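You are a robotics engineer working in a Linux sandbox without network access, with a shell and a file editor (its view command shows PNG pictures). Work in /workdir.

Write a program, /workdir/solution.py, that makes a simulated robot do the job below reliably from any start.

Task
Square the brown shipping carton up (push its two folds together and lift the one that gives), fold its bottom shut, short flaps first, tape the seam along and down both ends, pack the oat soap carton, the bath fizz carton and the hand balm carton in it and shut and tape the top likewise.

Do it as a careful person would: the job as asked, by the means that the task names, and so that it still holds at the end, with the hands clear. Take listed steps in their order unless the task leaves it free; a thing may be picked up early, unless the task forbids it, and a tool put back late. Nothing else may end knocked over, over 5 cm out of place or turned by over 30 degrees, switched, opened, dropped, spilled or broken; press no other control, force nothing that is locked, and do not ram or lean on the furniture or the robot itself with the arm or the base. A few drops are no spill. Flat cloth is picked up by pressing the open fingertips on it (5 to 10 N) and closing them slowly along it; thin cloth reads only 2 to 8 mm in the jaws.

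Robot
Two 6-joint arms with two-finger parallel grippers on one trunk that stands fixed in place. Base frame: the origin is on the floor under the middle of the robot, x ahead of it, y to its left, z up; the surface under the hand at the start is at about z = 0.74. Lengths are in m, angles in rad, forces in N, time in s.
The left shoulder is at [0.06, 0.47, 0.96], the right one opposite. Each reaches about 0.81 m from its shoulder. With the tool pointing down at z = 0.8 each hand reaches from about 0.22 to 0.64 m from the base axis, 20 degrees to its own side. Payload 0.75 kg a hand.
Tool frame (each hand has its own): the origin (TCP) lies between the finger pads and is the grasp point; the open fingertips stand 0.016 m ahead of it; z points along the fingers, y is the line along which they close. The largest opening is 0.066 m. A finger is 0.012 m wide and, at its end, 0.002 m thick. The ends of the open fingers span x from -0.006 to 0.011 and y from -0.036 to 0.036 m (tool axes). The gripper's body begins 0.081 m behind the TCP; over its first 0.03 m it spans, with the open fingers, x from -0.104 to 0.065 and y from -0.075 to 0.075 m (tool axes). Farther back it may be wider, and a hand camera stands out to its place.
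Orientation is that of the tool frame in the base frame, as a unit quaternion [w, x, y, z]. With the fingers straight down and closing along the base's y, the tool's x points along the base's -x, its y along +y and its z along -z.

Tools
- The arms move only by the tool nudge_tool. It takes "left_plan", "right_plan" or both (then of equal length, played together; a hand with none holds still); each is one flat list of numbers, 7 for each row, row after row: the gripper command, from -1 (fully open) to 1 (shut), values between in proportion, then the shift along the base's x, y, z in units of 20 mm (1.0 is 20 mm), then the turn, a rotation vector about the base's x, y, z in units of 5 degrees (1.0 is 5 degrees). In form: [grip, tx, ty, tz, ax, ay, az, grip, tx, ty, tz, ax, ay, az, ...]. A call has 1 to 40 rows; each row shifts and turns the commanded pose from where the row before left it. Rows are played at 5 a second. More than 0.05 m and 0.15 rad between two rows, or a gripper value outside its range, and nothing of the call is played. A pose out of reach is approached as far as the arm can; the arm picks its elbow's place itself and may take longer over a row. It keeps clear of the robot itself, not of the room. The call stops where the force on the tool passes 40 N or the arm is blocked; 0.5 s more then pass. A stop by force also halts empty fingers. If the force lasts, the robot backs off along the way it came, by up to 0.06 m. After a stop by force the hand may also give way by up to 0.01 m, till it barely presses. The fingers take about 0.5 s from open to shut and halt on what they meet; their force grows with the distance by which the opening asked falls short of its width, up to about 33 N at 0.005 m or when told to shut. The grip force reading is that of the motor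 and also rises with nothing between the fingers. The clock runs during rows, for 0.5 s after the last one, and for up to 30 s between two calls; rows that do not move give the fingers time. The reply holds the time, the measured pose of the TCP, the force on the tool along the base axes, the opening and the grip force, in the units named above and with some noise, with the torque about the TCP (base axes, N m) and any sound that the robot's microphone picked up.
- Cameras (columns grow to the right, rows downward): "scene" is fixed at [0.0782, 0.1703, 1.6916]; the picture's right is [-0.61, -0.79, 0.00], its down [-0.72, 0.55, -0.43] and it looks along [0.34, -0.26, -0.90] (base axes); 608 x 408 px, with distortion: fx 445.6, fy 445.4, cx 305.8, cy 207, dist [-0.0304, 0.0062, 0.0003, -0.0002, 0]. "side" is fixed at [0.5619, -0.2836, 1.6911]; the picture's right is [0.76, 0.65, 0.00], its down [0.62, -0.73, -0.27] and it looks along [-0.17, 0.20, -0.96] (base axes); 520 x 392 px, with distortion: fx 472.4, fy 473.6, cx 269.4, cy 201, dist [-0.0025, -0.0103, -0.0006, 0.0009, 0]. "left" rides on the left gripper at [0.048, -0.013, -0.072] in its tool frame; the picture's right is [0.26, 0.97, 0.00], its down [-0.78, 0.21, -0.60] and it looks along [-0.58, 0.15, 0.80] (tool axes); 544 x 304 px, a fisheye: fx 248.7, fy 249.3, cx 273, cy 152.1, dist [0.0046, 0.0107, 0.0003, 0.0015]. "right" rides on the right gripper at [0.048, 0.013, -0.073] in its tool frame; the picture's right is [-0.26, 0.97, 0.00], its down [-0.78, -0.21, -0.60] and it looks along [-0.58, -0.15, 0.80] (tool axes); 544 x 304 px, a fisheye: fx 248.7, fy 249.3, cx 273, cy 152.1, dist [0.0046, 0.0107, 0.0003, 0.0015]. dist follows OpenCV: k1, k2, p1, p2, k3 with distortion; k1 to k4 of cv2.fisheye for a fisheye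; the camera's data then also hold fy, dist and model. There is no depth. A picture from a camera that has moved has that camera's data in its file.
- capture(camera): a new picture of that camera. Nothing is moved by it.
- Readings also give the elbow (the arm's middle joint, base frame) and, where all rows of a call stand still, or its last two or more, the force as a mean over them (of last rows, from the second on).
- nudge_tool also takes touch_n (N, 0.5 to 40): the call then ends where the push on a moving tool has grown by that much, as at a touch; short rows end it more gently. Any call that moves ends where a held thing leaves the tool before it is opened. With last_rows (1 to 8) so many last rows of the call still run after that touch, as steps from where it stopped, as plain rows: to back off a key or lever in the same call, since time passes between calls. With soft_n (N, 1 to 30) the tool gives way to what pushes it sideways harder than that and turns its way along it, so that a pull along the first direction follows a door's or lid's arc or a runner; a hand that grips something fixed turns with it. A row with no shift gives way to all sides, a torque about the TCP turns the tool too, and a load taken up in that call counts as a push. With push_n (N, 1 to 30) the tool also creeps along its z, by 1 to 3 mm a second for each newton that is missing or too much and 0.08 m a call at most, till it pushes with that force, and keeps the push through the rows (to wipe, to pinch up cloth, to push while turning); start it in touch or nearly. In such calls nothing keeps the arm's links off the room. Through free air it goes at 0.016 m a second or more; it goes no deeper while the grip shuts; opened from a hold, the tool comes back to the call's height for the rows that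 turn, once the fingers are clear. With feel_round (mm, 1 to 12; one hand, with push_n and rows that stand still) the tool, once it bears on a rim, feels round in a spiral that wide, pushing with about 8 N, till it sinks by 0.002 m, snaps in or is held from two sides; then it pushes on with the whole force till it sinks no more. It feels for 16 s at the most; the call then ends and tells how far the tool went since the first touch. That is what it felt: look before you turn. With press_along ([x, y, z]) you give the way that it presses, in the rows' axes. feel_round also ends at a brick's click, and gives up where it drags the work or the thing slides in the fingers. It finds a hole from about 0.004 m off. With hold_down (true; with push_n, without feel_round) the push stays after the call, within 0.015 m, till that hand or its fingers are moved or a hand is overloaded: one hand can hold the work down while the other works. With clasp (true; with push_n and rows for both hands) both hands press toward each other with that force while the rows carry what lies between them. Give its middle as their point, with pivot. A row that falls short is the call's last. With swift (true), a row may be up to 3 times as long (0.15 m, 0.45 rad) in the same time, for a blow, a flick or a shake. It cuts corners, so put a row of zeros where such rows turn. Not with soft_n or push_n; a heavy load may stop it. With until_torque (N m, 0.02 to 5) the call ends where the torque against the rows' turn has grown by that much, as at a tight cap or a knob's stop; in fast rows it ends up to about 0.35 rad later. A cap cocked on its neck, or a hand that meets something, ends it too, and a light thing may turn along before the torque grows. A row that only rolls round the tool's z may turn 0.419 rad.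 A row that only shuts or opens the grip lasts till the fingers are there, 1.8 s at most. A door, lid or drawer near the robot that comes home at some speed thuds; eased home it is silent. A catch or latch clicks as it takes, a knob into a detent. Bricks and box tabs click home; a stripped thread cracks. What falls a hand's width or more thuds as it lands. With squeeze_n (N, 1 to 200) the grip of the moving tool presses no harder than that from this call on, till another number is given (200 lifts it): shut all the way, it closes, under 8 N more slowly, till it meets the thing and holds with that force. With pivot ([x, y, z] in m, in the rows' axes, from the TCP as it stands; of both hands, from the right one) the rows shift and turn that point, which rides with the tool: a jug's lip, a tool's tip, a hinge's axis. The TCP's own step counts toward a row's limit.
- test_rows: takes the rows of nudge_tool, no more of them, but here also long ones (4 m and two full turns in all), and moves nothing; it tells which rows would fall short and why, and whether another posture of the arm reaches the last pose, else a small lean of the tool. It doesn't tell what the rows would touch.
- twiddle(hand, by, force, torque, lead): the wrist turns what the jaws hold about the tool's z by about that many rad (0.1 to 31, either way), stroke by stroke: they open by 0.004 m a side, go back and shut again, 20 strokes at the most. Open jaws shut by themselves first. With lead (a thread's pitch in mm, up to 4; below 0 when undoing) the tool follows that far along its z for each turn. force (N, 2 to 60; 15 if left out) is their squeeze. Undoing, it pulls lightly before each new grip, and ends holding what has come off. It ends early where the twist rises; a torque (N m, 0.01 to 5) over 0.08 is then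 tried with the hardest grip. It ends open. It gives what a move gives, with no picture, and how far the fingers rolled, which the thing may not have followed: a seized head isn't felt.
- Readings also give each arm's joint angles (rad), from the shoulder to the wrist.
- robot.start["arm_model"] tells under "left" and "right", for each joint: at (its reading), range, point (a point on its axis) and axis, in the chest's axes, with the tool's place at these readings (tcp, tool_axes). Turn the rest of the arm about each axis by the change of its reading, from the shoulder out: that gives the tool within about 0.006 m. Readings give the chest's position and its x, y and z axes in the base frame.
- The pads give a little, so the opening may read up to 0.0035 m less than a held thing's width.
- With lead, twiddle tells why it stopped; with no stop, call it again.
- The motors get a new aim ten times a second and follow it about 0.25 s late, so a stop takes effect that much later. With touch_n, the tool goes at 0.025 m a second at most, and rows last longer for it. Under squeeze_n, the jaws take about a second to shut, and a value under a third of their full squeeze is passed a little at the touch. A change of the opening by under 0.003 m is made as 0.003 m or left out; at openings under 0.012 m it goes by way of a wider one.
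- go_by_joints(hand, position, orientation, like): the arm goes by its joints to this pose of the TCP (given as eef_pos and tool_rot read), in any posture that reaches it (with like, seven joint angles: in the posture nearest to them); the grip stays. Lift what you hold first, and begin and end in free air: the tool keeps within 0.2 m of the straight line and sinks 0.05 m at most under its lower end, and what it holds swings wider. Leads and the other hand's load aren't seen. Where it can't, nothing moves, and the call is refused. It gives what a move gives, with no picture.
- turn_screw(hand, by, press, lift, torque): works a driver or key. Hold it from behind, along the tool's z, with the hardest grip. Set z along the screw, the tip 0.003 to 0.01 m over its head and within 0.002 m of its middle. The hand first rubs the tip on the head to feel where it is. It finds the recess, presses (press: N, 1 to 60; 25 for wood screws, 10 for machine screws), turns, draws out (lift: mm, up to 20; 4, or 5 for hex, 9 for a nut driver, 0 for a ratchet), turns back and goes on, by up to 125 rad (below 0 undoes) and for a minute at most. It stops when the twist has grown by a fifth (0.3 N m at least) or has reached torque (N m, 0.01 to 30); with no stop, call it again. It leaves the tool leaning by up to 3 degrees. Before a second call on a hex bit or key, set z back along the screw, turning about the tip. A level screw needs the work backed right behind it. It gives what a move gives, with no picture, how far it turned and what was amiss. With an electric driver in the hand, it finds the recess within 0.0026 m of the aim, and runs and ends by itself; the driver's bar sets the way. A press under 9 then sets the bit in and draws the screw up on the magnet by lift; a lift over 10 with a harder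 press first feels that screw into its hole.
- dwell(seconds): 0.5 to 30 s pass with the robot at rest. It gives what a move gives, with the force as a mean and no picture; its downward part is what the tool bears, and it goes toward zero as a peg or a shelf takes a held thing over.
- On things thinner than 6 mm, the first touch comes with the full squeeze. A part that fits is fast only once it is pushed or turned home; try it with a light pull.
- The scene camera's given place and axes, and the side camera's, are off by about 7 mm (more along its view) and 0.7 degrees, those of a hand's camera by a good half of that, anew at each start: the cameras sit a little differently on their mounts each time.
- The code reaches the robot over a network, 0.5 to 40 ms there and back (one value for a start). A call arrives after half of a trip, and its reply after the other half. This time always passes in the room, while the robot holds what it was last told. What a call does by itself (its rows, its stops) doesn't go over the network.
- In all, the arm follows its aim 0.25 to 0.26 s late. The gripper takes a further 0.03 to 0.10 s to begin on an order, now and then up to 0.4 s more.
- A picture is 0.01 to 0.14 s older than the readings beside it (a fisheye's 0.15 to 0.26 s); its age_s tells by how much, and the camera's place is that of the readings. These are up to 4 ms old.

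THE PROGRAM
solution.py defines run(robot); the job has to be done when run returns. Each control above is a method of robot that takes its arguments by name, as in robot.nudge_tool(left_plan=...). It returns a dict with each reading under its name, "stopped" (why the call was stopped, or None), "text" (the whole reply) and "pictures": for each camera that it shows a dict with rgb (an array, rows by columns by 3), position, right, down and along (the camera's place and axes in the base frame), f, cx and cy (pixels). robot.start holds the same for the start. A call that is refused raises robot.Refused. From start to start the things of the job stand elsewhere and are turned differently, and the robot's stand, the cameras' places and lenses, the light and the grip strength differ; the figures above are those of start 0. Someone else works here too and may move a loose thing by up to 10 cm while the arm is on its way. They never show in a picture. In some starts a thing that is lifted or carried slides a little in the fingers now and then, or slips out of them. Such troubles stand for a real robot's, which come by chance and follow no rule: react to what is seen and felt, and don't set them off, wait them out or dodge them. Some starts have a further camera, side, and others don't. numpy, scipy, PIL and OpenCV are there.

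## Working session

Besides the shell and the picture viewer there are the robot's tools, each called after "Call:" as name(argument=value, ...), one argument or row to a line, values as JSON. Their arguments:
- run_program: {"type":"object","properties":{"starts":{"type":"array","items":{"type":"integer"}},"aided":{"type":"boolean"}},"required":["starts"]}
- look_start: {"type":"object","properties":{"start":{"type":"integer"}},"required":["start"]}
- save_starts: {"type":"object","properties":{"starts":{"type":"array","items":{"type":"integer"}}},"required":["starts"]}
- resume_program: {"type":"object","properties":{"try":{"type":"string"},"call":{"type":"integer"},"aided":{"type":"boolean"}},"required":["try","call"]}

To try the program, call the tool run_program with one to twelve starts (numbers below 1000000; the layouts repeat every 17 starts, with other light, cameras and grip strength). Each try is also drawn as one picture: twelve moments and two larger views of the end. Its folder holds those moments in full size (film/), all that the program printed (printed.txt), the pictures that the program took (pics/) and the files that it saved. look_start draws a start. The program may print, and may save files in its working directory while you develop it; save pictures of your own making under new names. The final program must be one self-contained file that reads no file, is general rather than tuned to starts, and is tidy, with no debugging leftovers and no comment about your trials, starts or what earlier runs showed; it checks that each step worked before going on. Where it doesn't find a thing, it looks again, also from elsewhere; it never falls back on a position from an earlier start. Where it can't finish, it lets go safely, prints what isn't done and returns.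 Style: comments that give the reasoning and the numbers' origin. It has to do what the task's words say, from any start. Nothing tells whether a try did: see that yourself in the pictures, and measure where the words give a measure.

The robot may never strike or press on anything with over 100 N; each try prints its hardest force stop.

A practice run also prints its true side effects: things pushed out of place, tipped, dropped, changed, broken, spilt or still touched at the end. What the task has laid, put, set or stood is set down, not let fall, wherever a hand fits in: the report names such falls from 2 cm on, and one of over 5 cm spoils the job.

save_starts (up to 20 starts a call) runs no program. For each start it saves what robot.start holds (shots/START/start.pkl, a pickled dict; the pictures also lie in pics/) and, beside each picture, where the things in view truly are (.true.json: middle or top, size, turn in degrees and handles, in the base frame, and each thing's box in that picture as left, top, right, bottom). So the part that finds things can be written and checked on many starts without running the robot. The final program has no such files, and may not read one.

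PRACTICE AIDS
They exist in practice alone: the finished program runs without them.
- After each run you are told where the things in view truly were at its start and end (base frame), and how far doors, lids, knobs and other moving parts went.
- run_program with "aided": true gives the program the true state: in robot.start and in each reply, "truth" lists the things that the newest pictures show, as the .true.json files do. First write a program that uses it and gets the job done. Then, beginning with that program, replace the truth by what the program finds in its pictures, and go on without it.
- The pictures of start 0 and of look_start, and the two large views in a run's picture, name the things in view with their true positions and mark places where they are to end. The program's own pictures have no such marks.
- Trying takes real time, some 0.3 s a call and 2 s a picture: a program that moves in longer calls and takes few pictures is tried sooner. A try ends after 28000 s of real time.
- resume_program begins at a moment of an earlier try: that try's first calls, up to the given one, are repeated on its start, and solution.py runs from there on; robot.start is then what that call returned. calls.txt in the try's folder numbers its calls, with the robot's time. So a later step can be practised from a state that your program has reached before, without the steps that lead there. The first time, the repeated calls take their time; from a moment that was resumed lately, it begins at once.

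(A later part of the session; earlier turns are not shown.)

```bash
cd /workdir && cat src/20_arm.py
```

```text
# ======================================================================================
# The arms
# ======================================================================================

# Link lengths and joint ranges are those of robot.start["arm_model"]. The reading's third
# joint is fixed at zero and left out. All poses in this program are of the fingertips.
UPPER_ARM = vec(0.0595, 0, 0.3)
FOREARM, WRIST_TO_TIP, TCP_TO_TIP = 0.3, 0.216, 0.016
CRANK = np.arctan2(UPPER_ARM[0], UPPER_ARM[2])
LOWEST = vec(-3.054, -1.815, CRANK + 10 * DEG, -3.054, -1.833, -3.054)  # elbow never straight
HIGHEST = vec(3.054, 1.222, 3.107, 3.054, 2.199, 3.054)
SWING = vec(0.5, 0.5, 0.4, 0.2, 0.2, 0.12)  # about how far the hand moves for each joint's radian
WIDEST = 0.066

# The joints act as springs with dry friction. STIFFNESS (N m per rad) is the force reading
# over the joints' lag; DRAG is the lag that is left after a move in free air.
STIFFNESS = vec(68, 220, 260, 54, 86, 13)
DRAG = vec(0.2, 0.5, 0.4, 0.1, 0.2, 0.1) * DEG
SAG = 8.0  # the arms also droop as if this weight hung from the wrist
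# The weight of such an arm, lumped at elbow, wrist and fingertips, and the torque (N m) that
# the shoulder can just lift. A stretched arm with the tape gun in its hand exceeds that.
OWN_WEIGHT, STALL = vec(8.6, 8.2, 3.2), 10.1
NO_LOAD = np.zeros(3), 0.0
A_TOUCH = 13  # newtons: more than the force reading jumps in free air, when the friction changes sides

# The right gripper, measured in pictures, in mm from the fingertips along the tool's axes.
# The left one is its mirror image.
GRIPPER = np.vstack([Block(vec(*low) / 1000, vec(*high) / 1000).skin() for low, high in (
    ((-35, -75, -118), (30, 75, -97)),     # finger rail
    ((30, 0, -114), (65, 28, -78)),        # hand camera
    ((-42, -25, -151), (20, 25, -116)),    # motor
    ((-122, -28, -154), (-40, 28, -114)),  # bracket with a second, larger camera
    ((-30, -36, -231), (30, 36, -151)))])  # wrist
# One finger: a chisel of 12 x 2 mm that swells to 56 x 26 mm over its first 54 mm.
FINGER = np.array([(side * (0.006 + 0.022 * swell), back * (0.002 + 0.024 * swell), -depth)
                   for depth in np.arange(0, 0.098, 0.009)
                   for swell in [min(1, depth / 0.054)]
                   for side in (-1, 0, 1) for back in (0, 1)])
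SLEEVE = 0.028 * Rz(np.arange(8) * np.pi / 4) @ X  # a ring round the forearm

# Where the hand cameras nominally sit, in the same axes (from the cameras' own data).
MOUNT = {"left": Frame(vec(0.048, -0.013, -0.089), turned([-0.544, -0.419, 1.264])),
         "right": Frame(vec(0.048, 0.013, -0.089), turned([-0.448, -0.583, 1.760]))}


@dataclass(frozen=True)
class Aim:
    """What a hand is to do: fingertip place, tool axes, opening, and a force to exert."""

    tip: np.ndarray
    R: np.ndarray
    gap: float = 0.0
    push: np.ndarray = field(default_factory=lambda: np.zeros(3))

    def but(self, **changes):
        return replace(self, **changes)

    def shifted(self, step):
        return replace(self, tip=self.tip + step)

    def toward(self, other, part):
        return Aim(self.tip + part * (other.tip - self.tip),
                   turned(part * turn_of(other.R @ self.R.T)) @ self.R,
                   self.gap + part * (other.gap - self.gap),
                   self.push + part * (other.push - self.push))

    def within(self, frame, swivel=0.0, spin=0.0):
        """This aim was given in `frame`; the same in the base frame. The hand may also be
        turned (degrees) about the upright through its tips, and about its own axis."""
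        R = Rz(swivel * DEG) @ self.R @ Rz(spin * DEG) if swivel or spin else self.R
        return Aim(frame(*self.tip), frame.R @ R, self.gap, frame.R @ self.push)


class Arm:
    """One arm: its kinematics, its calibration, its last readings and its last order."""

    def __init__(self, name):
        self.name = name
        self.side = 1 if name == "right" else -1  # also the end of the carton that it works at
        self.shoulder = vec(0.06, -0.47 * self.side, 0.96)
        # Six joint offsets, the camera's shift and turn on its mount, the base's shift.
        self.errors = np.zeros(15)
        self.slack = np.zeros(6)    # -1 to 1: which way each joint's friction last resisted
        self.bias = np.zeros(6)     # correction of place and turn, found by `Rig.trim`
        self.contact = np.zeros(3)  # the point that does the work, in the tool's axes
        self.load = NO_LOAD         # (middle in the tool's axes, weight) of a held thing
        self.held = None            # points on it, in the tool's axes
        self.cargo = None           # its name
        self.put_back = None        # a function that takes it back to where it lay
        self.aim = self.wanted = self.ordered = self.accepted = None
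        self.angles = self.residue = self.force = self.gap = None

    # ---- kinematics

    def links(self, q, nominal=False):
        """Fingertip frame, then a point on each joint's axis and that axis."""
        shoulder = self.shoulder if nominal else self.shoulder + self.errors[12:]
        upper = Rz(self.side * q[0]) @ Ry(q[1])
        fore = upper @ Ry(q[2])
        rolled = fore @ Rz(self.side * q[3])
        R = rolled @ Ry(q[4]) @ Rz(self.side * q[5])
        elbow = shoulder + upper @ UPPER_ARM
        wrist = elbow + FOREARM * fore[:, 2]
        points = np.array([shoulder, shoulder, elbow, elbow, wrist, wrist])
        axes = np.array([self.side * Z, upper[:, 1], upper[:, 1], self.side * fore[:, 2],
                         rolled[:, 1], self.side * R[:, 2]])
        return Frame(wrist + WRIST_TO_TIP * R[:, 2], R), points, axes

    def jacobian(self, q, point):
        _, points, axes = self.links(q)
        return np.vstack([np.cross(axes, point - points).T, axes.T])

    def solve(self, tip, R, bend=1):
        """Joint angles for one pose or many. `bend` is the sign of the wrist's bend."""
        x, y, z = np.moveaxis(tip - WRIST_TO_TIP * R[..., 2] - self.shoulder - self.errors[12:], -1, 0)
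        upper, out = length(UPPER_ARM), np.hypot(x, y)
        cosine = (out ** 2 + z ** 2 - upper ** 2 - FOREARM ** 2) / (2 * upper * FOREARM)
        elbow = np.arccos(np.clip(cosine, -1, 1))
        waist = np.arctan2(y, x)
        lift = np.arctan2(out, z) - np.arctan2(FOREARM * np.sin(elbow), upper + FOREARM * np.cos(elbow))
        M = Ry(-lift - elbow) @ Rz(-waist) @ R
        return np.stack([self.side * waist, lift - CRANK, elbow + CRANK,
                         self.side * np.arctan2(bend * M[..., 1, 2], bend * M[..., 0, 2]),
                         bend * np.arccos(np.clip(M[..., 2, 2], -1, 1)),
                         self.side * np.arctan2(bend * M[..., 2, 1], -bend * M[..., 2, 0])], -1)

    def room(self, q):
        """The least angle left to a joint's end, or to a straight wrist (which is singular)."""
        read = q - self.errors[:6]
        return min(np.min(read - LOWEST), np.min(HIGHEST - read), np.min(np.abs(read[..., 4])))

    def comfortable(self, q):
        """Whether a posture is fit to be chosen freely. A nearly straight elbow can snap through."""
        return self.room(q) > 5 * DEG and q[2] > CRANK + 35 * DEG

    def reserve(self, q, load):
        """The torque that the shoulder has left for lifting."""
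        hand, points, axes = self.links(q)
        levers = np.vstack([points[2], points[4], hand.p, hand(*load[0])]) - points[0]
        return STALL - np.r_[OWN_WEIGHT, load[1]] @ np.cross(Z, levers) @ axes[1]

    def best_bend(self, aims):
        """The room along a path, and the bend that gives it. A joint that jumps has none."""
        tips, turns = np.array([a.tip for a in aims]), np.array([a.R for a in aims])
        paths = {bend: self.solve(tips, turns, bend) for bend in (1, -1)}
        return max((-1 if (np.abs(np.diff(q, axis=0)) > np.pi / 2).any() else self.room(q), bend)
                   for bend, q in paths.items())

    def shape(self, q, gap, held, bare=0.0):
        """Points on forearm, gripper and what it holds, without the fingers' first `bare` m."""
        hand, (_, _, elbow, _, wrist, _), axes = self.links(q)
        finger = FINGER[FINGER[:, 2] <= -bare] + gap / 2 * Y
        own = [GRIPPER * (1, self.side, 1), finger, finger * (1, -1, 1)]
        if held is not None:
            own.append(held)
        ring = SLEEVE @ axes_from(axes[3], axes[2]).T
        forearm = np.linspace(elbow, wrist, 12)[:, None] + ring
        return np.vstack([hand.world(np.vstack(own)), forearm.reshape(-1, 3)])

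    def cloud(self):
        """The arm's present shape, ready for asking distances."""
        return cKDTree(self.shape(self.q, self.gap, self.held))

    # ---- readings

    def take(self, reply):
        self.angles = np.delete(reply[self.name + "_joint angles"], 2)
        tcp = self.links(self.angles, nominal=True)[0](0, 0, -TCP_TO_TIP)
        self.residue = reply[self.name + "_eef_pos"] - tcp  # the place is read more finely
        self.force = np.array(reply[self.name + "_wrist_force"])
        self.gap = reply[self.name + "_width"]

    @property
    def q(self):
        return self.angles + self.errors[:6]

    @property
    def frame(self):
        hand = self.links(self.q)[0]
        return Frame(hand.p + self.residue, hand.R)

    @property
    def tip(self):
        return self.frame.p

    @property
    def bend(self):
        return 1 if self.wanted[4] >= 0 else -1

    @property
    def miss(self):
        """How far the working point and the tool's turn are from the aim."""
        place = Frame(self.aim.tip, self.aim.R)(*self.contact) - self.frame(*self.contact)
        return np.r_[place, turn_of(self.aim.R @ self.frame.R.T)]

    @property
    def busy(self):
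        return self.aim.push.any()

    def accept_pose(self):
        """After a stop, the robot's order is the pose that the arm has reached."""
        self.aim = Aim(self.tip, self.frame.R, self.aim.gap if self.aim else min(self.gap, WIDEST))
        self.wanted, self.ordered = self.q, self.links(self.angles, nominal=True)[0]
        self.bias, self.slack = np.zeros(6), np.zeros(6)
        self.accepted = self.aim, self.wanted, self.ordered, self.slack

    def forget_held(self):
        self.contact, self.load = np.zeros(3), NO_LOAD
        self.held = self.cargo = self.put_back = None

    # ---- orders

    def order(self, aim, bend=None):
        """The joint angles and the pose to ask for, so that the true hand does `aim`."""
        R = turned(self.bias[3:]) @ aim.R
        tip = aim.tip + self.bias[:3] + (aim.R - R) @ self.contact
        q = min((self.solve(tip, R, b) for b in ([bend] if bend else [1, -1])),
                key=lambda option: np.abs(option - self.wanted).sum())
        # A force comes from winding the joints' springs up by its torque. The robot takes a
        # lag of 0.13 rad for a blocked arm.
        forces = (self.contact, aim.push), (-WRIST_TO_TIP * Z, SAG * Z), (self.load[0], self.load[1] * Z)
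        torque = sum(force @ self.jacobian(q, tip + R @ point)[:3] for point, force in forces)
        q = q + np.clip(torque / STIFFNESS, -0.105, 0.105)
        # Friction changes sides within the first quarter of a degree of a joint's move.
        self.slack = np.clip(self.slack + (q - self.wanted) / (0.25 * DEG), -1, 1)
        self.aim, self.wanted = aim, q
        angles = q - self.errors[:6] + self.slack * DRAG
        self.ordered = self.links(angles, nominal=True)[0]
        return angles, self.ordered


def listed(way):
    return way if isinstance(way, list) else [way]


def tcp_of(frame):
    return frame(0, 0, -TCP_TO_TIP)


def parked(arm):
    """High up and out at the side, where a hand is in nobody's way; and the wrist's bend there."""
    return Aim(vec(0.3, -0.45 * arm.side, 1.03), DOWN, arm.aim.gap), 1


class Rig:
    """Both arms, and the blocks that they have to keep clear of."""

    def __init__(self, robot):
        self.robot = robot
        self.left, self.right = self.arms = Arm("left"), Arm("right")
        self.sounds = ""
        self.random = np.random.default_rng(0)
        # The robot's platform overhangs the table, 0.1 m higher, up to x = 0.183.
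        self.things = {"table": [Block((0, -1, 0.5), (1.2, 1, TABLE))],
                       "platform": [Block((-0.25, -0.65, 0.77), (0.186, 0.65, 0.842))]}
        for arm in self.arms:
            arm.take(robot.start)
            arm.accept_pose()

    def blocks(self, *without):
        return [b for name, blocks in self.things.items() if name not in without for b in blocks]

    def other(self, arm):
        return self.left if arm is self.right else self.right

    def call(self, control, **arguments):
        """Use one of the robot's controls, and keep the arms' orders in step with the robot's."""
        try:
            reply = getattr(self.robot, control)(**arguments)
        except self.robot.Refused as why:
            for arm in self.arms:
                arm.aim, arm.wanted, arm.ordered, arm.slack = arm.accepted
            raise Refusal(f"the robot refused a move: {why}") from None
        self.sounds += "".join(line for line in reply["text"].split("\n") if "heard" in line)
        if "left_eef_pos" not in reply:
            return reply
        for arm in self.arms:
            arm.take(reply)
            aim, bias = arm.aim, arm.bias
            if reply["stopped"] or f"{arm.name} hand out of reach" in reply["text"]:
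                arm.accept_pose()
            if arm.name + "_plan" not in arguments and arguments.get("hand") != arm.name:
                arm.aim, arm.bias = aim, bias  # a bystander takes its aim up again
            arm.accepted = arm.aim, arm.wanted, arm.ordered, arm.slack
        for arm in self.arms:
            # Nothing that is carried is under 19 mm thick.
            if arm.held is not None and (arm.gap < 0.012 or f"({arm.name} hand): the held thing" in (reply["stopped"] or "")):
                name, points = arm.cargo, arm.frame.world(arm.held)
                self.things[name] = [Block(vec(*points.min(0)[:2], TABLE), vec(*points.max(0)[:2], TABLE + 0.06))]
                arm.forget_held()
                raise Trouble(f"the {name} slipped out of the {arm.name} hand")
        return reply

    def move(self, ways, step=0.02, turn=5 * DEG, rest=1, **options):
        """Lead one hand or both through aims, {arm: aim or list of aims}, in straight lines.

        A row takes 0.2 s, so `step` and `turn` set the speed; `rest` rows stand still at the end.
        """
        ways = {arm: [arm.aim] + listed(way) for arm, way in ways.items()}
        rows = []
        for legs in zip(*(zip(way, way[1:]) for way in ways.values())):
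            count = 1 + int(max(max(length(b.tip - a.tip) / step, length(turn_of(b.R @ a.R.T)) / turn,
                                    length(b.push - a.push) / 3) for a, b in legs) - 1e-6)
            rows += [[a.toward(b, (k + 1) / count) for a, b in legs] for k in range(count)]
        rows += rows[-1:] * rest
        while rows:
            plans, sent = {arm: [] for arm in ways}, []
            while rows and len(sent) < 34:  # a call takes 40 rows at the most
                sent += self.add_row(plans, rows[0]) * [rows.pop(0)]
            stopped = self.call("nudge_tool", **{a.name + "_plan": p for a, p in plans.items()}, **options)["stopped"]
            if stopped:
                for arm in self.arms:
                    if arm.busy:  # the stop has taken its force off as well
                        self.move({arm: arm.aim}, rest=0)
                # The robot also stops when a flap that was only pinched leaves the fingers.
                if "held thing" not in stopped:
                    raise Trouble(stopped)
                row = re.search(r"row (\d+)", stopped)
                rows[:0] = sent[int(row[1]):] if row else []

    @staticmethod
    def add_row(plans, aims):
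        """Add a row for each hand, in nudge_tool's units. Returns into how many it had to be cut."""
        steps = []
        for arm, aim in zip(plans, aims):
            before = arm.ordered
            after = arm.order(aim)[1]
            steps.append((tcp_of(after) - tcp_of(before), turn_of(after.R @ before.R.T)))
        count = 1 + int(max(max(length(shift) / 0.045, length(turn) / 0.14) for shift, turn in steps))
        for plan, aim, (shift, turn) in zip(plans.values(), aims, steps):
            grip = np.clip(1 - 2 * aim.gap / WIDEST, -1, 1)
            plan += [float(n) for n in (grip, *shift / count / 0.02, *turn / count / (5 * DEG))] * count
        return count

    def trim(self, *arms, tries=2, within=0.0015, only=None):
        """Correct the orders by what the hands still miss; `only` along one direction or two."""
        for _ in range(tries):
            todo = []
            for arm in arms:
                miss = arm.miss if only is None else np.r_[np.atleast_2d(only) @ arm.miss[:3] @ np.atleast_2d(only), 0, 0, 0]
                if length(miss[:3]) > 0.025:
                    raise Trouble(f"something holds the {arm.name} hand back")
                if length(miss[:3]) > within or length(miss[3:]) > 1 * DEG:
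                    arm.bias = arm.bias + miss
                    todo.append(arm)
            if not todo:
                return
            self.move({arm: arm.aim for arm in todo}, rest=2)

    def bear(self, arm, normal, tries=3):
        """In contact the surface decides where the tips are. Move the order along its normal
        to there, so that the hand presses with just the force of its aim."""
        for _ in range(tries):
            if abs(arm.miss[:3] @ normal) > 0.012:
                raise Trouble(f"the {arm.name} hand does not bear on what it should")
            beyond = -(arm.miss + arm.bias)[:3] @ normal
            if abs(beyond) > 0.0007:
                arm.bias = arm.bias + np.r_[beyond * normal, 0, 0, 0]
                self.move({arm: arm.aim}, rest=2)

    def grip(self, arm, gap, **options):
        self.move({arm: arm.aim.but(gap=gap)}, rest=2, **options)

    # ---- moves through free air

    def travel(self, goals):
        """Take hands to aims, {arm: (aim, bend)}, by their joints and round whatever is in the way.

        The hand with the easier way goes first. If there is none, a free hand makes room.
        """
        waiting = dict(goals)
        free = [arm for arm in self.arms if not arm.busy]
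        while waiting:
            routes = ((arm, self.route(arm, *goal, attempts)) for attempts in (0, 40, 400) for arm, goal in waiting.items())
            arm, route = next(((arm, route) for arm, route in routes if route), (None, None))
            if route:
                self.follow(arm, route, waiting.pop(arm)[0].gap)
            else:
                arm = next((arm for arm in free if self.other(arm) in waiting), None)
                route = arm and self.route(arm, *parked(arm), 400)
                if not route:
                    raise Trouble("the hands find no free way")
                self.follow(arm, route, arm.aim.gap)
            free = [other for other in free if other is not arm]

    def park(self, *arms):
        self.travel({arm: parked(arm) for arm in arms})

    def follow(self, arm, route, gap):
        if abs(gap - arm.aim.gap) > 0.002:
            self.move({arm: arm.aim.but(gap=gap)}, rest=0)
        arm.bias = np.zeros(6)
        for start, end in zip(route, route[1:]):
            # Short legs keep go_by_joints on the line in joint space that was checked.
            stops = np.linspace(start, end, 2 + int(np.max(np.abs(end - start) / vec(45, 45, 45, 100, 70, 120) / DEG)))
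            for here, there in zip(stops, stops[1:]):
                aims = [Aim(hand.p, hand.R, gap) for hand in (arm.links(q)[0] for q in np.linspace(here, there, 9)[1:])]
                try:
                    self.go_by_joints(arm, aims[-1], np.sign(there[4]))
                except Refusal:
                    # It wants more room than it needs. Rows can go the same way, but not through a straight wrist.
                    if here[4] * there[4] < 0:
                        raise
                    self.move({arm: aims}, step=0.03, turn=7 * DEG)

    def go_by_joints(self, arm, aim, bend):
        angles, ordered = arm.order(aim, bend)
        stopped = self.call("go_by_joints", hand=arm.name, position=tcp_of(ordered).tolist(),
                            orientation=np.roll(Rotation.from_matrix(ordered.R).as_quat(), 1).tolist(),
                            like=np.insert(angles, 2, 0).tolist())["stopped"]
        if stopped:
            raise Trouble(stopped)

    def route(self, arm, aim, bend, attempts):
        """Joint angles from here to an aim: straight if that is free, else over random stations."""
        blocks, neighbour = self.blocks(), self.other(arm).cloud()

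        def margins(q):
            # As shares of what is wanted: 25 mm from things, 45 mm from the other arm, 0.5 N m.
            points = arm.shape(q, aim.gap, arm.held)
            return vec(clearance(points, blocks) / 0.025, neighbour.query(points, distance_upper_bound=0.06)[0].min() / 0.045,
                       arm.reserve(q, arm.load) / 0.5)

        start, goal = arm.solve(arm.aim.tip, arm.aim.R, arm.bend), arm.solve(aim.tip, aim.R, bend)
        if arm.room(goal) <= 0 or margins(goal)[1] < 0.33:
            return None
        ends = [(q, margins(q) - 0.12) for q in (start, goal)]

        def passable(a, b):
            # Near an end that has less than the whole margins itself, less will do.
            line = np.linspace(a, b, 3 + int(np.abs(b - a) @ SWING / 0.025))
            return all((margins(q) >= np.min([np.ones(3)] + [own + 1.2 * np.abs(q - end).max() for end, own in ends], 0)).all()
                       for q in self.random.permutation(line))

        def station(near, scatter):
            hand = arm.links(near)[0]
            inward = (arm.shoulder - hand.p) * (1, 1, 0) * self.random.uniform(0, 0.3) * (arm.reserve(near, arm.load) < 1.5)
            q = arm.solve(hand.p + inward + self.random.uniform(0.03, 0.2) * Z, hand.R, np.sign(near[4]))
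            return q + scatter * self.random.normal(size=6) * vec(0.3, 0.2, 0.2, 0.4, 0.3, 0.4)

        if passable(start, goal):
            return [start, goal]
        trees = [[start]], [[goal]]
        for attempt in range(attempts):
            grown, facing = trees[attempt % 2], trees[1 - attempt % 2]
            branch = grown[self.random.integers(len(grown))]
            q = station(branch[-1], min(1.5, attempt / 40))
            x, _, z = arm.links(q)[0].p  # only over the table is the room known
            if len(branch) < 3 and x > 0.14 and z < 1.35 and arm.comfortable(q) and passable(branch[-1], q):
                grown.append(branch + [q])
                for match in sorted(facing, key=len)[:8]:
                    if passable(q, match[-1]):
                        return (branch + [q] + match[::-1])[::1 if attempt % 2 == 0 else -1]
        return None
```

```bash
cd /workdir && cat src/50_things.py src/80_job.py; cat dev/sites.py dev/stick.py
```

```text
# ======================================================================================
# The things on the table. Their sizes were measured in calibrated pictures.
# ======================================================================================

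# The carton's frame lies on the table under its middle: u (x) runs along its length, away
# from the left arm, and v (y) across it. Sizes are between the middles of the walls.
HALF_LENGTH, HALF_WIDTH, DEPTH, FLAP, CARD = 0.112, 0.077, 0.101, 0.076, 0.0035
UNDER = 0.004        # the short flaps hinge this much lower, to go under the long ones
RIGHT_FOLD = 0.26    # u of the flat carton's far fold; its near one is at -END
END = HALF_LENGTH + CARD / 2  # u of an end wall's outer face
# Flap angles from upright, inward: the short ones at -u and +u, the long ones at -v and +v.
OPEN, TUCKED, SHUT = DEG * vec(0, 0, 0, 0), DEG * vec(90, 90, 0, 0), DEG * vec(90, 90, 90, 90)
FALLEN = "bottom near", "bottom far"  # on its side, with its taped bottom toward -v or +v


def flat_shape():
    """The border of the upper layer: a short and a long wall, with slots between their flaps."""
    half = 0.001 * vec((-113, 0, 6), (-113, 50, 6), (-109, 50, 6), (-109, 123.5, 6), (38, 123.5, 11),
                       (38, 51, 11), (42, 51, 12), (42, 126.5, 12), (256, 126.5, 12), (256, 50, 12),
                       (260, 50, 12), (260, 0, 12))
    return np.array([line(a, b) for border in (half, half * (1, -1, 1)) for a, b in zip(border, border[1:])])


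def tube_shape(upper, lower):
    """The squared carton about its middle, with the flaps at both ends folded as given.
    A crease that was never folded does not show, so there the flap is part of its wall."""
    plates = []
    for side in -1, 1:
        for long, out, along, half in ((0, side * X, Y, HALF_LENGTH), (1, side * Y, X, HALF_WIDTH)):
            width, rise = HALF_LENGTH + HALF_WIDTH - half, DEPTH / 2 - UNDER * (1 - long)
            corner, ends = half * out - width * along, []
            for up, angles in (Z, upper), (-Z, lower):
                angle = angles[2 * long + (side > 0)]
                ends.append((rise if angle else rise + FLAP) * up)
                if angle:
                    plates.append(plate(corner + rise * up + 0.002 * along, (2 * width - 0.004) * along,
                                        FLAP * (np.cos(angle) * up - np.sin(angle) * out)))
            plates.append(plate(corner + ends[1], 2 * width * along, ends[0] - ends[1]))
    return np.array(plates)


@dataclass(frozen=True)
class Carton:
    """Where the carton is and how far the work on it has got."""

    frame: Frame
    posture: str = "flat"  # then "lying" (squared), "bottom up" and "upright"; or one of FALLEN
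    flaps: np.ndarray = field(default_factory=OPEN.copy)  # those at its upper end
    skew: float = 0.0      # how far its end walls, going up or toward +v, lean toward +u
    taped: bool = False    # at its upper end, so that no flap shows

    def but(self, **changes):
        return replace(self, **changes)

    @property
    def lies(self):
        return self.posture in ("lying", *FALLEN)

    @property
    def rim(self):
        """Height of the upper long flaps' hinges; bottom up, it stands on its top flaps."""
        return DEPTH + (FLAP if self.posture == "bottom up" else CARD)

    @property
    def mouth(self):
        return self.frame @ Frame(self.rim * Z, np.eye(3))

    @property
    def bottom(self):
        """The frame of its bottom, once that is shut; z points outward."""
        v, z, turn = {"bottom up": (0, self.rim, 0), "upright": (0, CARD, 180), "bottom near": (-DEPTH / 2, HALF_WIDTH, 90),
                      "bottom far": (DEPTH / 2, HALF_WIDTH, -90)}[self.posture]
        return self.frame @ Frame(vec(0, v, z), Rx(turn * DEG))

    def shape(self):
        if self.posture == "flat":
            return flat_shape()
        leaning = np.array([X, Rz(-self.skew) @ Y, Z])
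        if self.taped:
            size = vec(2 * END, 2 * HALF_WIDTH + CARD, self.rim + CARD / 2)
            return cuboid(size, size * Z / 2) @ leaning
        shape = tube_shape(SHUT if self.posture == "bottom near" else self.flaps,
                           SHUT if self.posture in ("bottom far", "upright") else OPEN)
        if self.lies:
            return (shape + HALF_WIDTH * Y) @ leaning @ Rx(90 * DEG).T + CARD / 2 * Z
        return shape @ leaning + (self.rim - DEPTH / 2) * Z

    def outline(self):
        """Points along all its edges."""
        shape = self.frame.world(self.shape())
        return points_on(shape, *stations(shape, 0.02))[0]

    def blocks(self):
        corners = self.shape().reshape(-1, 3)
        return [Block(corners.min(0) - CARD / 2, corners.max(0) + CARD / 2, self.frame)]


def fit_carton(views, guess, spread):
    """The carton as the views show it, the share of its edges found, the doubt about its place,
    and its height error. `spread` is how far off the guess may be."""
    def carton_at(x, y, yaw, height, skew, *flaps):
        return guess.but(frame=on_table(x, y, yaw, height), skew=skew, flaps=flaps * np.sign(guess.flaps))

    def shape_at(*numbers):
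        carton = carton_at(*numbers)
        return carton.frame.world(carton.shape())

    (x, y, yaw, height, *angles), found, doubt = fit(
        shape_at, (*guess.frame.p[:2], guess.frame.yaw, 0, guess.skew, *guess.flaps),
        (spread, spread, 5 * spread, 0.003, 10 * spread, *[6 * DEG] * 4), tones(views), (16, 12, 8, 5, 3, 2.5))
    return carton_at(x, y, yaw, 0, *angles), found, doubt[:2].max(), height


def find_carton(views, expected, reach=0.12, turn=36 * DEG):
    """The carton near where it is expected, the share of its edges found, and its height error."""
    yaws = expected.frame.yaw + np.arange(-turn, turn + DEG, 3 * DEG)
    carton, found, doubt, height = max((fit_carton(views, expected.but(frame=on_table(*place)), 0.01) for place
                                        in likely_places(expected.shape(), views, expected.frame.p, reach, yaws)),
                                       key=lambda result: result[1])
    # One face alone can fit well and still leave the place open.
    return carton, found * (doubt < 0.0015), height


def tape_seen(views, end):
    """For spots along the seam of that end of the carton, and 30 mm down both end walls: whether
    any view shows stuck tape there. It is a deeper orange than the card on either side of it."""
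    def shows(view, spot, normal):
        across = end.world(spot + np.outer((-0.008, 0, 0.008, -0.05, -0.042, 0.042, 0.05), Y))
        (warmth,), (valid,) = view.read(view.warmth, view.pixels(across)[None])
        return (unit(view.eye.p - across[1]) @ end.R @ normal > 0.15 and valid[:3].all() and valid[3:].any()
                and np.median(warmth[:3]) - np.median(warmth[3:][valid[3:]]) > 0.2)

    spots = [(vec(side * END, 0, -down), side * X) for side in (-1, 1) for down in (0.01, 0.02, 0.03)]
    spots += [(vec(u, 0, CARD / 2), Z) for u in np.linspace(-0.1, 0.1, 11)]
    return np.array([any(shows(view, *spot) for view in views) for spot in spots])


# The goods: name, colour of the pack, size. They lie on a board 8 mm thick.
GOODS = {"oat soap carton": ("yellow", vec(0.086, 0.052, 0.032)),
         "bath fizz carton": ("purple", vec(0.104, 0.048, 0.040)),
         "hand balm carton": ("teal", vec(0.128, 0.038, 0.034))}
BOARD = vec(0.18, 0.24, 0.008)


def find_good(views, name, near, reach, floor=TABLE, behind=()):
    """A pack as a block with its long side along x, or None. It may have tipped on its side."""
    colour, size = GOODS[name]
    images, results = painted(views, colour), []
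    for patch in patches(images, near, reach, floor + 0.02)[:2]:
        middle = patch.mean(0)
        along = np.linalg.svd(patch - middle, full_matrices=False)[2][0]
        for sides, turn in itertools.product((size, size[[0, 2, 1]]), (0, 35 * DEG, -35 * DEG)):
            def shape_at(*numbers):
                return on_table(*numbers).world(cuboid(sides))

            spread = (0.02, 0.02, 20 * DEG, 0.004)
            guess = (*middle[:2], np.arctan2(along[1], along[0]) + turn, floor - TABLE + sides[2] / 2)
            numbers, outline, _ = fit(shape_at, guess, spread, images, (20, 12, 8, 5, 3), behind)
            numbers, edges, _ = fit(shape_at, numbers, spread, tones(views), (3, 2.5), behind)
            if outline > 0.3 and edges > 0.5:
                results.append((outline + edges, Block(-sides / 2, sides / 2, on_table(*numbers))))
            if outline + edges > 1.3:
                break
    return max(results, key=lambda result: result[0])[1] if results else None


def find_board(views, goods):
    """The board under the goods, which lie in a row across it."""
    middle = np.mean([good.frame.p for good in goods], 0)
    shape = plate(BOARD * (-0.5, -0.5, 1), BOARD * X, BOARD * Y)[None]
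    cover = np.vstack([good.frame.world(cuboid(2 * good.half)) for good in goods])
    fits = [fit(lambda *numbers: on_table(*numbers).world(shape), place, (0.01, 0.01, 3 * DEG), tones(views),
                (8, 5, 3), cover) for place in likely_places(shape, views, middle, 0.06, np.arange(0, 180, 4) * DEG, 2)]
    return Block(BOARD * (-0.5, -0.5, 0), BOARD * (0.5, 0.5, 1), on_table(*max(fits, key=lambda r: r[1])[0]))


# The tape gun's frame: origin in the middle of its roller, x toward its nose, y toward the
# roll, z along the roller. It lies on its side, with z up.
ROLLER, ROLL = 0.012, vec(-0.1048, 0.0593, 0)
HANDLE, HANDLE_SIZE = vec(-0.2283, 0.0308, 0), vec(0.127, 0.019, 0.0275)
GUN_HEIGHT, GUN_WEIGHT, GUN_MIDDLE = 0.028, 4.5, vec(-0.115, 0.045, 0)
GUN_SHAPE = np.vstack([ring(0.054, ROLL + 0.026 * Z), ring(0.0365, ROLL + 0.0275 * Z), cuboid(HANDLE_SIZE, HANDLE)])


def gun_blocks(frame):
    return [Block(ROLL - (0.052, 0.052, 0.028), ROLL + (0.052, 0.052, 0.029), frame),
            Block(vec(-0.175, -0.002, -0.028), vec(-0.05, 0.06, -0.022), frame),  # side plate
            Block(vec(-0.05, -0.012, -0.028), vec(0.012, 0.03, 0.027), frame),    # tape, roller and blade
            Block(HANDLE - HANDLE_SIZE / 2, HANDLE + HANDLE_SIZE / 2, frame)]


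def find_gun(views, near, reach):
    """The frame of the gun as it lies, or None. The red handle and hub give the first guess."""
    results = []
    for patch in patches(painted(views, "red"), near, reach, TABLE + 0.045)[:3]:
        middle = patch.mean(0)
        _, extent, (along, *_) = np.linalg.svd(patch - middle, full_matrices=False)
        for turn in (0, np.pi) if extent[0] > 2 * extent[1] else ():
            yaw = np.arctan2(along[1], along[0]) + turn
            numbers, found, _ = fit(lambda *n: on_table(*n).world(GUN_SHAPE - HANDLE), (*middle[:2], yaw, GUN_HEIGHT),
                                    (0.015, 0.015, 6 * DEG, 0.003), tones(views), (16, 12, 8, 5, 3, 2.5))
            frame = on_table(*numbers) @ Frame(-HANDLE, np.eye(3))
            if found > 0.55 and patches(painted(views, "orange"), frame(*ROLL), 0.04, TABLE + 0.045):
                results.append((found, frame))
    return max(results, key=lambda result: result[0])[1] if results else None


def find_leaflet(points, random):
    """The instruction sheet that leans behind the work: the steep plane with the most features."""
    points = points[(np.abs(points - (0.75, -0.2, TABLE + 0.15)) < (0.3, 0.45, 0.13)).all(1)]
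    trios = points[random.integers(len(points), size=(400, 3))]
    normals = unit(np.cross(trios[:, 1] - trios[:, 0], trios[:, 2] - trios[:, 0]) + 1e-12)
    near = np.abs(normals @ points.T - (normals * trios[:, 0]).sum(1)[:, None]) < 0.004
    face = points[near[np.argmax(near.sum(1) * (np.abs(normals[:, 2]) < 0.8))]]
    back = np.linalg.svd(face - face.mean(0), full_matrices=False)[2][2]
    frame = Frame(face.mean(0), axes_from(back * np.sign(back[0]), Z))
    low, high = np.percentile(frame.local(face), (0.5, 99.5), axis=0)
    return Block(vec(low[0] - 0.05, low[1] - 0.025, -0.002), vec(high[0] + 0.03, high[1] + 0.025, 0.1), frame)
# ======================================================================================
# The job
# ======================================================================================

def close(cell):
    """Fold and tape the upper end; or, if its flaps stay down by themselves, inspect the tape."""
    if cell.carton.flaps.min() > 80 * DEG and tape_holds(cell):
        return cell.sealed.append(cell.carton.posture)
    bring(cell, closing_needs(cell))
    if cell.carton.flaps[:2].min() < 83 * DEG and cell.carton.flaps[2:].max() < 15 * DEG:
        tuck(cell)
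    fold(cell)
    fetch_gun(cell)
    run_tape(cell)
    return_gun(cell)
    locate(cell, cell.carton.but(taped=True))


def steps_left(cell):
    """What is still to do, judged by what was last seen: pairs of a description and a step."""
    carton = cell.carton
    early = carton is None or carton.posture in ("flat", "lying")
    steps = (("finding the things", take_stock, carton is None),
             ("squaring the carton up", square, early and (not carton or carton.posture == "flat" or abs(carton.skew) > 8 * DEG)),
             ("standing it on its top", roll, early),
             ("closing its bottom", close, "bottom up" not in cell.sealed),
             ("turning it over", roll, early or carton.posture != "upright"),
             *((f"packing the {name}", partial(pack, name=name), name not in cell.packed) for name in GOODS),
             ("closing its top", close, "upright" not in cell.sealed),
             ("putting the tape gun back", tidy_gun, cell.home is not None))
    return [(what, step) for what, step, due in steps if due]


def back_off(cell):
    """Take all force off, draw both hands back and up, and put back what they hold."""
    ways = {}
    for arm in cell.arms:
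        arm.bias = np.zeros(6)
        pinching = arm.held is None and arm.gap > arm.aim.gap + 0.003
        here = Aim(arm.tip, arm.frame.R, min(WIDEST, arm.gap + 0.015) if pinching else arm.aim.gap)
        out = np.zeros(3)
        if cell.carton:
            # A hand at a wall's outside leaves it sideways first; any other goes straight up.
            point = cell.carton.frame.local(arm.frame(*arm.contact))
            out = cell.carton.frame.R @ (np.sign(point) * (np.abs(point) > (HALF_LENGTH - 0.004, HALF_WIDTH - 0.004, np.inf)))
        ways[arm] = [here, here.shifted(0.02 * out + 0.005 * Z),
                     here.shifted(0.02 * out + np.clip(TABLE + 0.24 - arm.frame(*arm.contact)[2], 0.005, 0.2) * Z)]
    cell.move(ways, step=0.01)
    for arm in cell.arms:
        if arm.put_back:
            arm.put_back()


def possible_states(cell):
    """What the carton may look like after a step that went wrong."""
    carton, frame, skew = cell.carton, cell.carton.frame, cell.carton.skew
    if carton.posture in ("flat", "lying"):
        return [carton, Carton(frame), Carton(frame, "bottom up", skew=skew),
                *(Carton(frame, "lying", skew=angle * DEG) for angle in (5, 20, 35, 50, 65))]
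    if cell.sealed and carton.posture != "upright":
        return shut_postures(frame)
    flaps = (0, 0, 0, 0), (90, 90, 0, 0), (60, 60, 0, 0), (90, 90, 25, 25)
    states = [carton, *(Carton(frame, carton.posture, DEG * vec(*angles), skew) for angles in flaps)]
    if carton.flaps[2:].min() > 70 * DEG:  # the long flaps were down, so tape may hold them
        states += [Carton(frame, carton.posture, SHUT, skew, taped) for taped in (False, True)]
    return states


def recover(cell):
    back_off(cell)
    if cell.carton:
        locate(cell, *possible_states(cell))
    if cell.home:
        spot_gun(cell)


def attempt(what, step, cell):
    """Whether a step went through. A fit to pictures that show too little ends in a ValueError."""
    try:
        step(cell)
    except (Trouble, ValueError) as trouble:
        print(f"Trouble while {what}: {trouble}")
        return False
    return True


def run(robot):
    cell, rounds, in_order = Cell(robot), Counter(), True
    # After trouble, the next round goes to finding out how things stand.
    while steps_left(cell) and max(rounds.values(), default=0) < 14:
        what, step = steps_left(cell)[0]
        rounds[what] += 1
        in_order = attempt(what, step if in_order else recover, cell)
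    for _ in range(3):
        in_order = in_order or attempt("letting go", back_off, cell)
        in_order = in_order and attempt("clearing the hands", lambda cell: cell.park(*cell.arms), cell)
        if in_order:
            break
    undone = [what for what, _ in steps_left(cell)]
    print("Not done: " + "; ".join(undone) if undone else "The carton is packed and taped shut.")
exec(open('/workdir/dev/ld.py').read())
from lay2 import *
def mock_bring(cell,needs,means=clasping,least=.15,tag=''):
    o=''
    for _ in range(5):
        now=cell.ease(needs,cell.carton.frame)
        site,best=choose_site(cell,needs,means) if now<.55 else (None,0)
        if now>max(least,.6*best) or best<least: break
        cell.note_carton(cell.carton.but(frame=site)); o+='>'
    e=cell.ease(needs,cell.carton.frame)
    print(f' {tag}{o}{fs(cell.carton.frame)} {e:.2f}',why(cell,needs,cell.carton.frame) if e<.5 else '',f'[best {best:.2f}]' if e<least else '',end='',flush=True); return e>least
for i in map(int,sys.argv[1:]):
    cell=setup(i); print(i,end=':'); t=time.time()
    n=squaring_needs(cell)
    if not mock_bring(cell,n,dragging,.55,'dr') and not mock_bring(cell,n,steering,.4,'st'):
        mock_bring(cell,Needs(steering(cell,cell.carton.frame),Carton(BASE).outline(),n.usual),dragging,tag='dr2'); mock_bring(cell,n,steering,tag='st2')
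    if os.environ.get('SQ'): print(f' {time.time()-t:.0f}s'); continue
    cell.note_carton(Carton(cell.carton.frame,'lying',skew=5*DEG)); mock_bring(cell,rolling(cell),tag='roll')
    cell.note_carton(Carton(cell.carton.frame@Frame(vec(.007,-.02,0),np.eye(3)),'bottom up')); mock_bring(cell,closing_needs(cell),tag='close')
    cell.note_carton(cell.carton.but(flaps=SHUT)); mock_bring(cell,rolling(cell),tag='turn')
    cell.sealed=['bottom up']; cell.note_carton(Carton(cell.carton.frame,'upright')); mock_bring(cell,packing_needs(cell),tag='pack'); mock_bring(cell,closing_needs(cell),tag='close')
    print(f' {time.time()-t:.0f}s')
from hooks import *
def true(cell):
    peek(cell); return truth_site(S['truth'],'upright')
def trial(cell,tag,slant=35,height=.085,force=7,swivel=0,spin=0,gap=0,move=0,leave='out',wait=2,yaw=0,v=0):
    T=true(cell); T=T@Frame(S['off'],np.eye(3)); cell.note_carton(cell.carton.but(frame=T))
    A={a:Aim(vec(a.side*(END+gap/2*np.cos(slant*DEG)+max(0,.1-height)*np.tan(max(0,23-slant)*DEG)),v,height),slanted(90+90*a.side,slant,90*a.side),gap) for a in cell.arms}
    def mv(fn,site=T,**k): cell.move({a:[x.within(site,swivel,spin) for x in listed(fn(a,A[a]))] for a in cell.arms},**k)
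    mv(lambda a,x:x.shifted(a.side*.015*X),rest=2); cell.trim(*cell.arms)
    mv(lambda a,x:[x,x.but(push=-force*a.side*X)],step=.005,rest=wait)
    G=T@Frame(vec(0,move,0),Rz(yaw*DEG))
    if move or yaw: mv(lambda a,x:x.but(push=-force*a.side*X),G,step=.008,turn=4*DEG,rest=2)
    T1=true(cell); F=[(a.force@T1.R)[0] for a in cell.arms]; d=length(cell.left.tip-cell.right.tip)
    way={'out':vec(.015,0,0),'axis':.026*vec(np.sin(slant*DEG),0,np.cos(slant*DEG)),'down':vec(.015,0,-.015)}[leave]
    mv(lambda a,x:[x,x.shifted(way*(a.side,1,1))],G,step=.012,rest=2)
    T2=true(cell); F2=[(a.force@T1.R)[0] for a in cell.arms]
    log('TRIAL',tag,f'lag {f(G.local(T1.p)[:2]*1e3-S["off"][:2]*-1e3)} {wrapped(T1.yaw-G.yaw)/DEG:.0f}',f'F{f(F)} d{d*1e3:.0f} -> F{f(F2)} moved',f(T1.local(T2.p)[:2]*1e3),f'{wrapped(T2.yaw-T1.yaw)/DEG:.0f} t{S["truth"]["C"]["tilt"]:.0f}')
    # get free: along the fingers, then back
    mv(lambda a,x:[x.shifted(vec(a.side*.045,0,.08))],G,step=.012,rest=2)
    T3=true(cell); log('TRIAL    then',f(T1.local(T3.p)[:2]*1e3),f'{wrapped(T3.yaw-T1.yaw)/DEG:.0f}',f([(a.force@T1.R)[0] for a in cell.arms]),cell.sounds); cell.sounds=''
def begin(cell):
    locate(cell,cell.carton); stance = stand_by(cell, *clasping(cell, cell.carton.frame)); S['off']=true(cell).local(stance.site.p)*(1,1,0)
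def trial2(cell,tag,remedies,slant=35,height=.085,force=12,goal=None,swivel=0):
    T=true(cell)@Frame(S['off'],np.eye(3)); cell.note_carton(cell.carton.but(frame=T)); G=goal or T
    SL={cell.left:slant,cell.right:19}
    A={a:Aim(vec(a.side*(END+.002*(a.side>0)),0,height),slanted(90+90*a.side+swivel*(a.side<0),SL[a],90*a.side)) for a in cell.arms}
    def mv(fn,site,**k): cell.move({a:[x.within(site) for x in listed(fn(a,A[a]))] for a in cell.arms},**k)
    mv(lambda a,x:x.shifted(a.side*.015*X),T,rest=2); cell.trim(*cell.arms)
    mv(lambda a,x:[x,x.but(push=-force*a.side*X)],T,step=.005,rest=1)
    mv(lambda a,x:x.but(push=-force*a.side*X),G,step=.008,turn=4*DEG,rest=2)
    F=[(a.force@G.R)[0] for a in cell.arms]; T1=true(cell); o=''
    def gaps():
        T2=true(cell); return np.array([a.side*(T2.local(a.tip)-g)[0]*1e3 for a,g in zip(cell.arms,G0)])
    G0=[T1.local(a.tip) for a in cell.arms]
    mv(lambda a,x:[x,x.shifted(a.side*.012*X)],G,step=.012,rest=2); g=gaps(); o+=f(g)
    for r in remedies:
        if g.min()>4: break
        if r=='down': mv(lambda a,x:[x.shifted(vec(a.side*.012,0,-.025)),x.shifted(vec(a.side*.016,0,-.025))],G,step=.008,rest=2)
        if r=='open': mv(lambda a,x:[x.shifted(vec(a.side*.02,0,0)).but(gap=.02),x.shifted(vec(a.side*.02,0,0))],G,step=.002,rest=2)
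        if r in('steep','flat'):
            R=lambda a:A[a].R if a.side>0 else slanted(0,17 if r=='steep' else 62,-90)
            mv(lambda a,x:[x.shifted(vec(a.side*.012,0,0)).but(R=R(a)),x.shifted(vec(a.side*.02,0,0)).but(R=R(a))],G,step=.008,rest=2)
        if r=='swivel': mv(lambda a,x:[x.shifted(vec(a.side*.012,0,0)).but(R=Rz(-15*DEG)@x.R),x.shifted(vec(a.side*.02,0,0))],G,step=.008,rest=2)
        g=gaps(); o+=f' {r}{f(g)}F{f([a.force[2] for a in cell.arms])}'
    log('TRIAL',tag,f'F{f(F)}','slip',*[f(g[1:]*1e3-(0,height*1e3)+S['off'][1]*vec(-1e3,0)) for g in G0],o,[x for x in carton().split() if x[:2] in('lT','rT')])
    if g.min()<=4:
        if g.max()<=4: raise Trouble('both stuck')
        mv(lambda a,x:[x.shifted(vec(a.side*.03,0,.075))],G,step=.012,rest=2)
```

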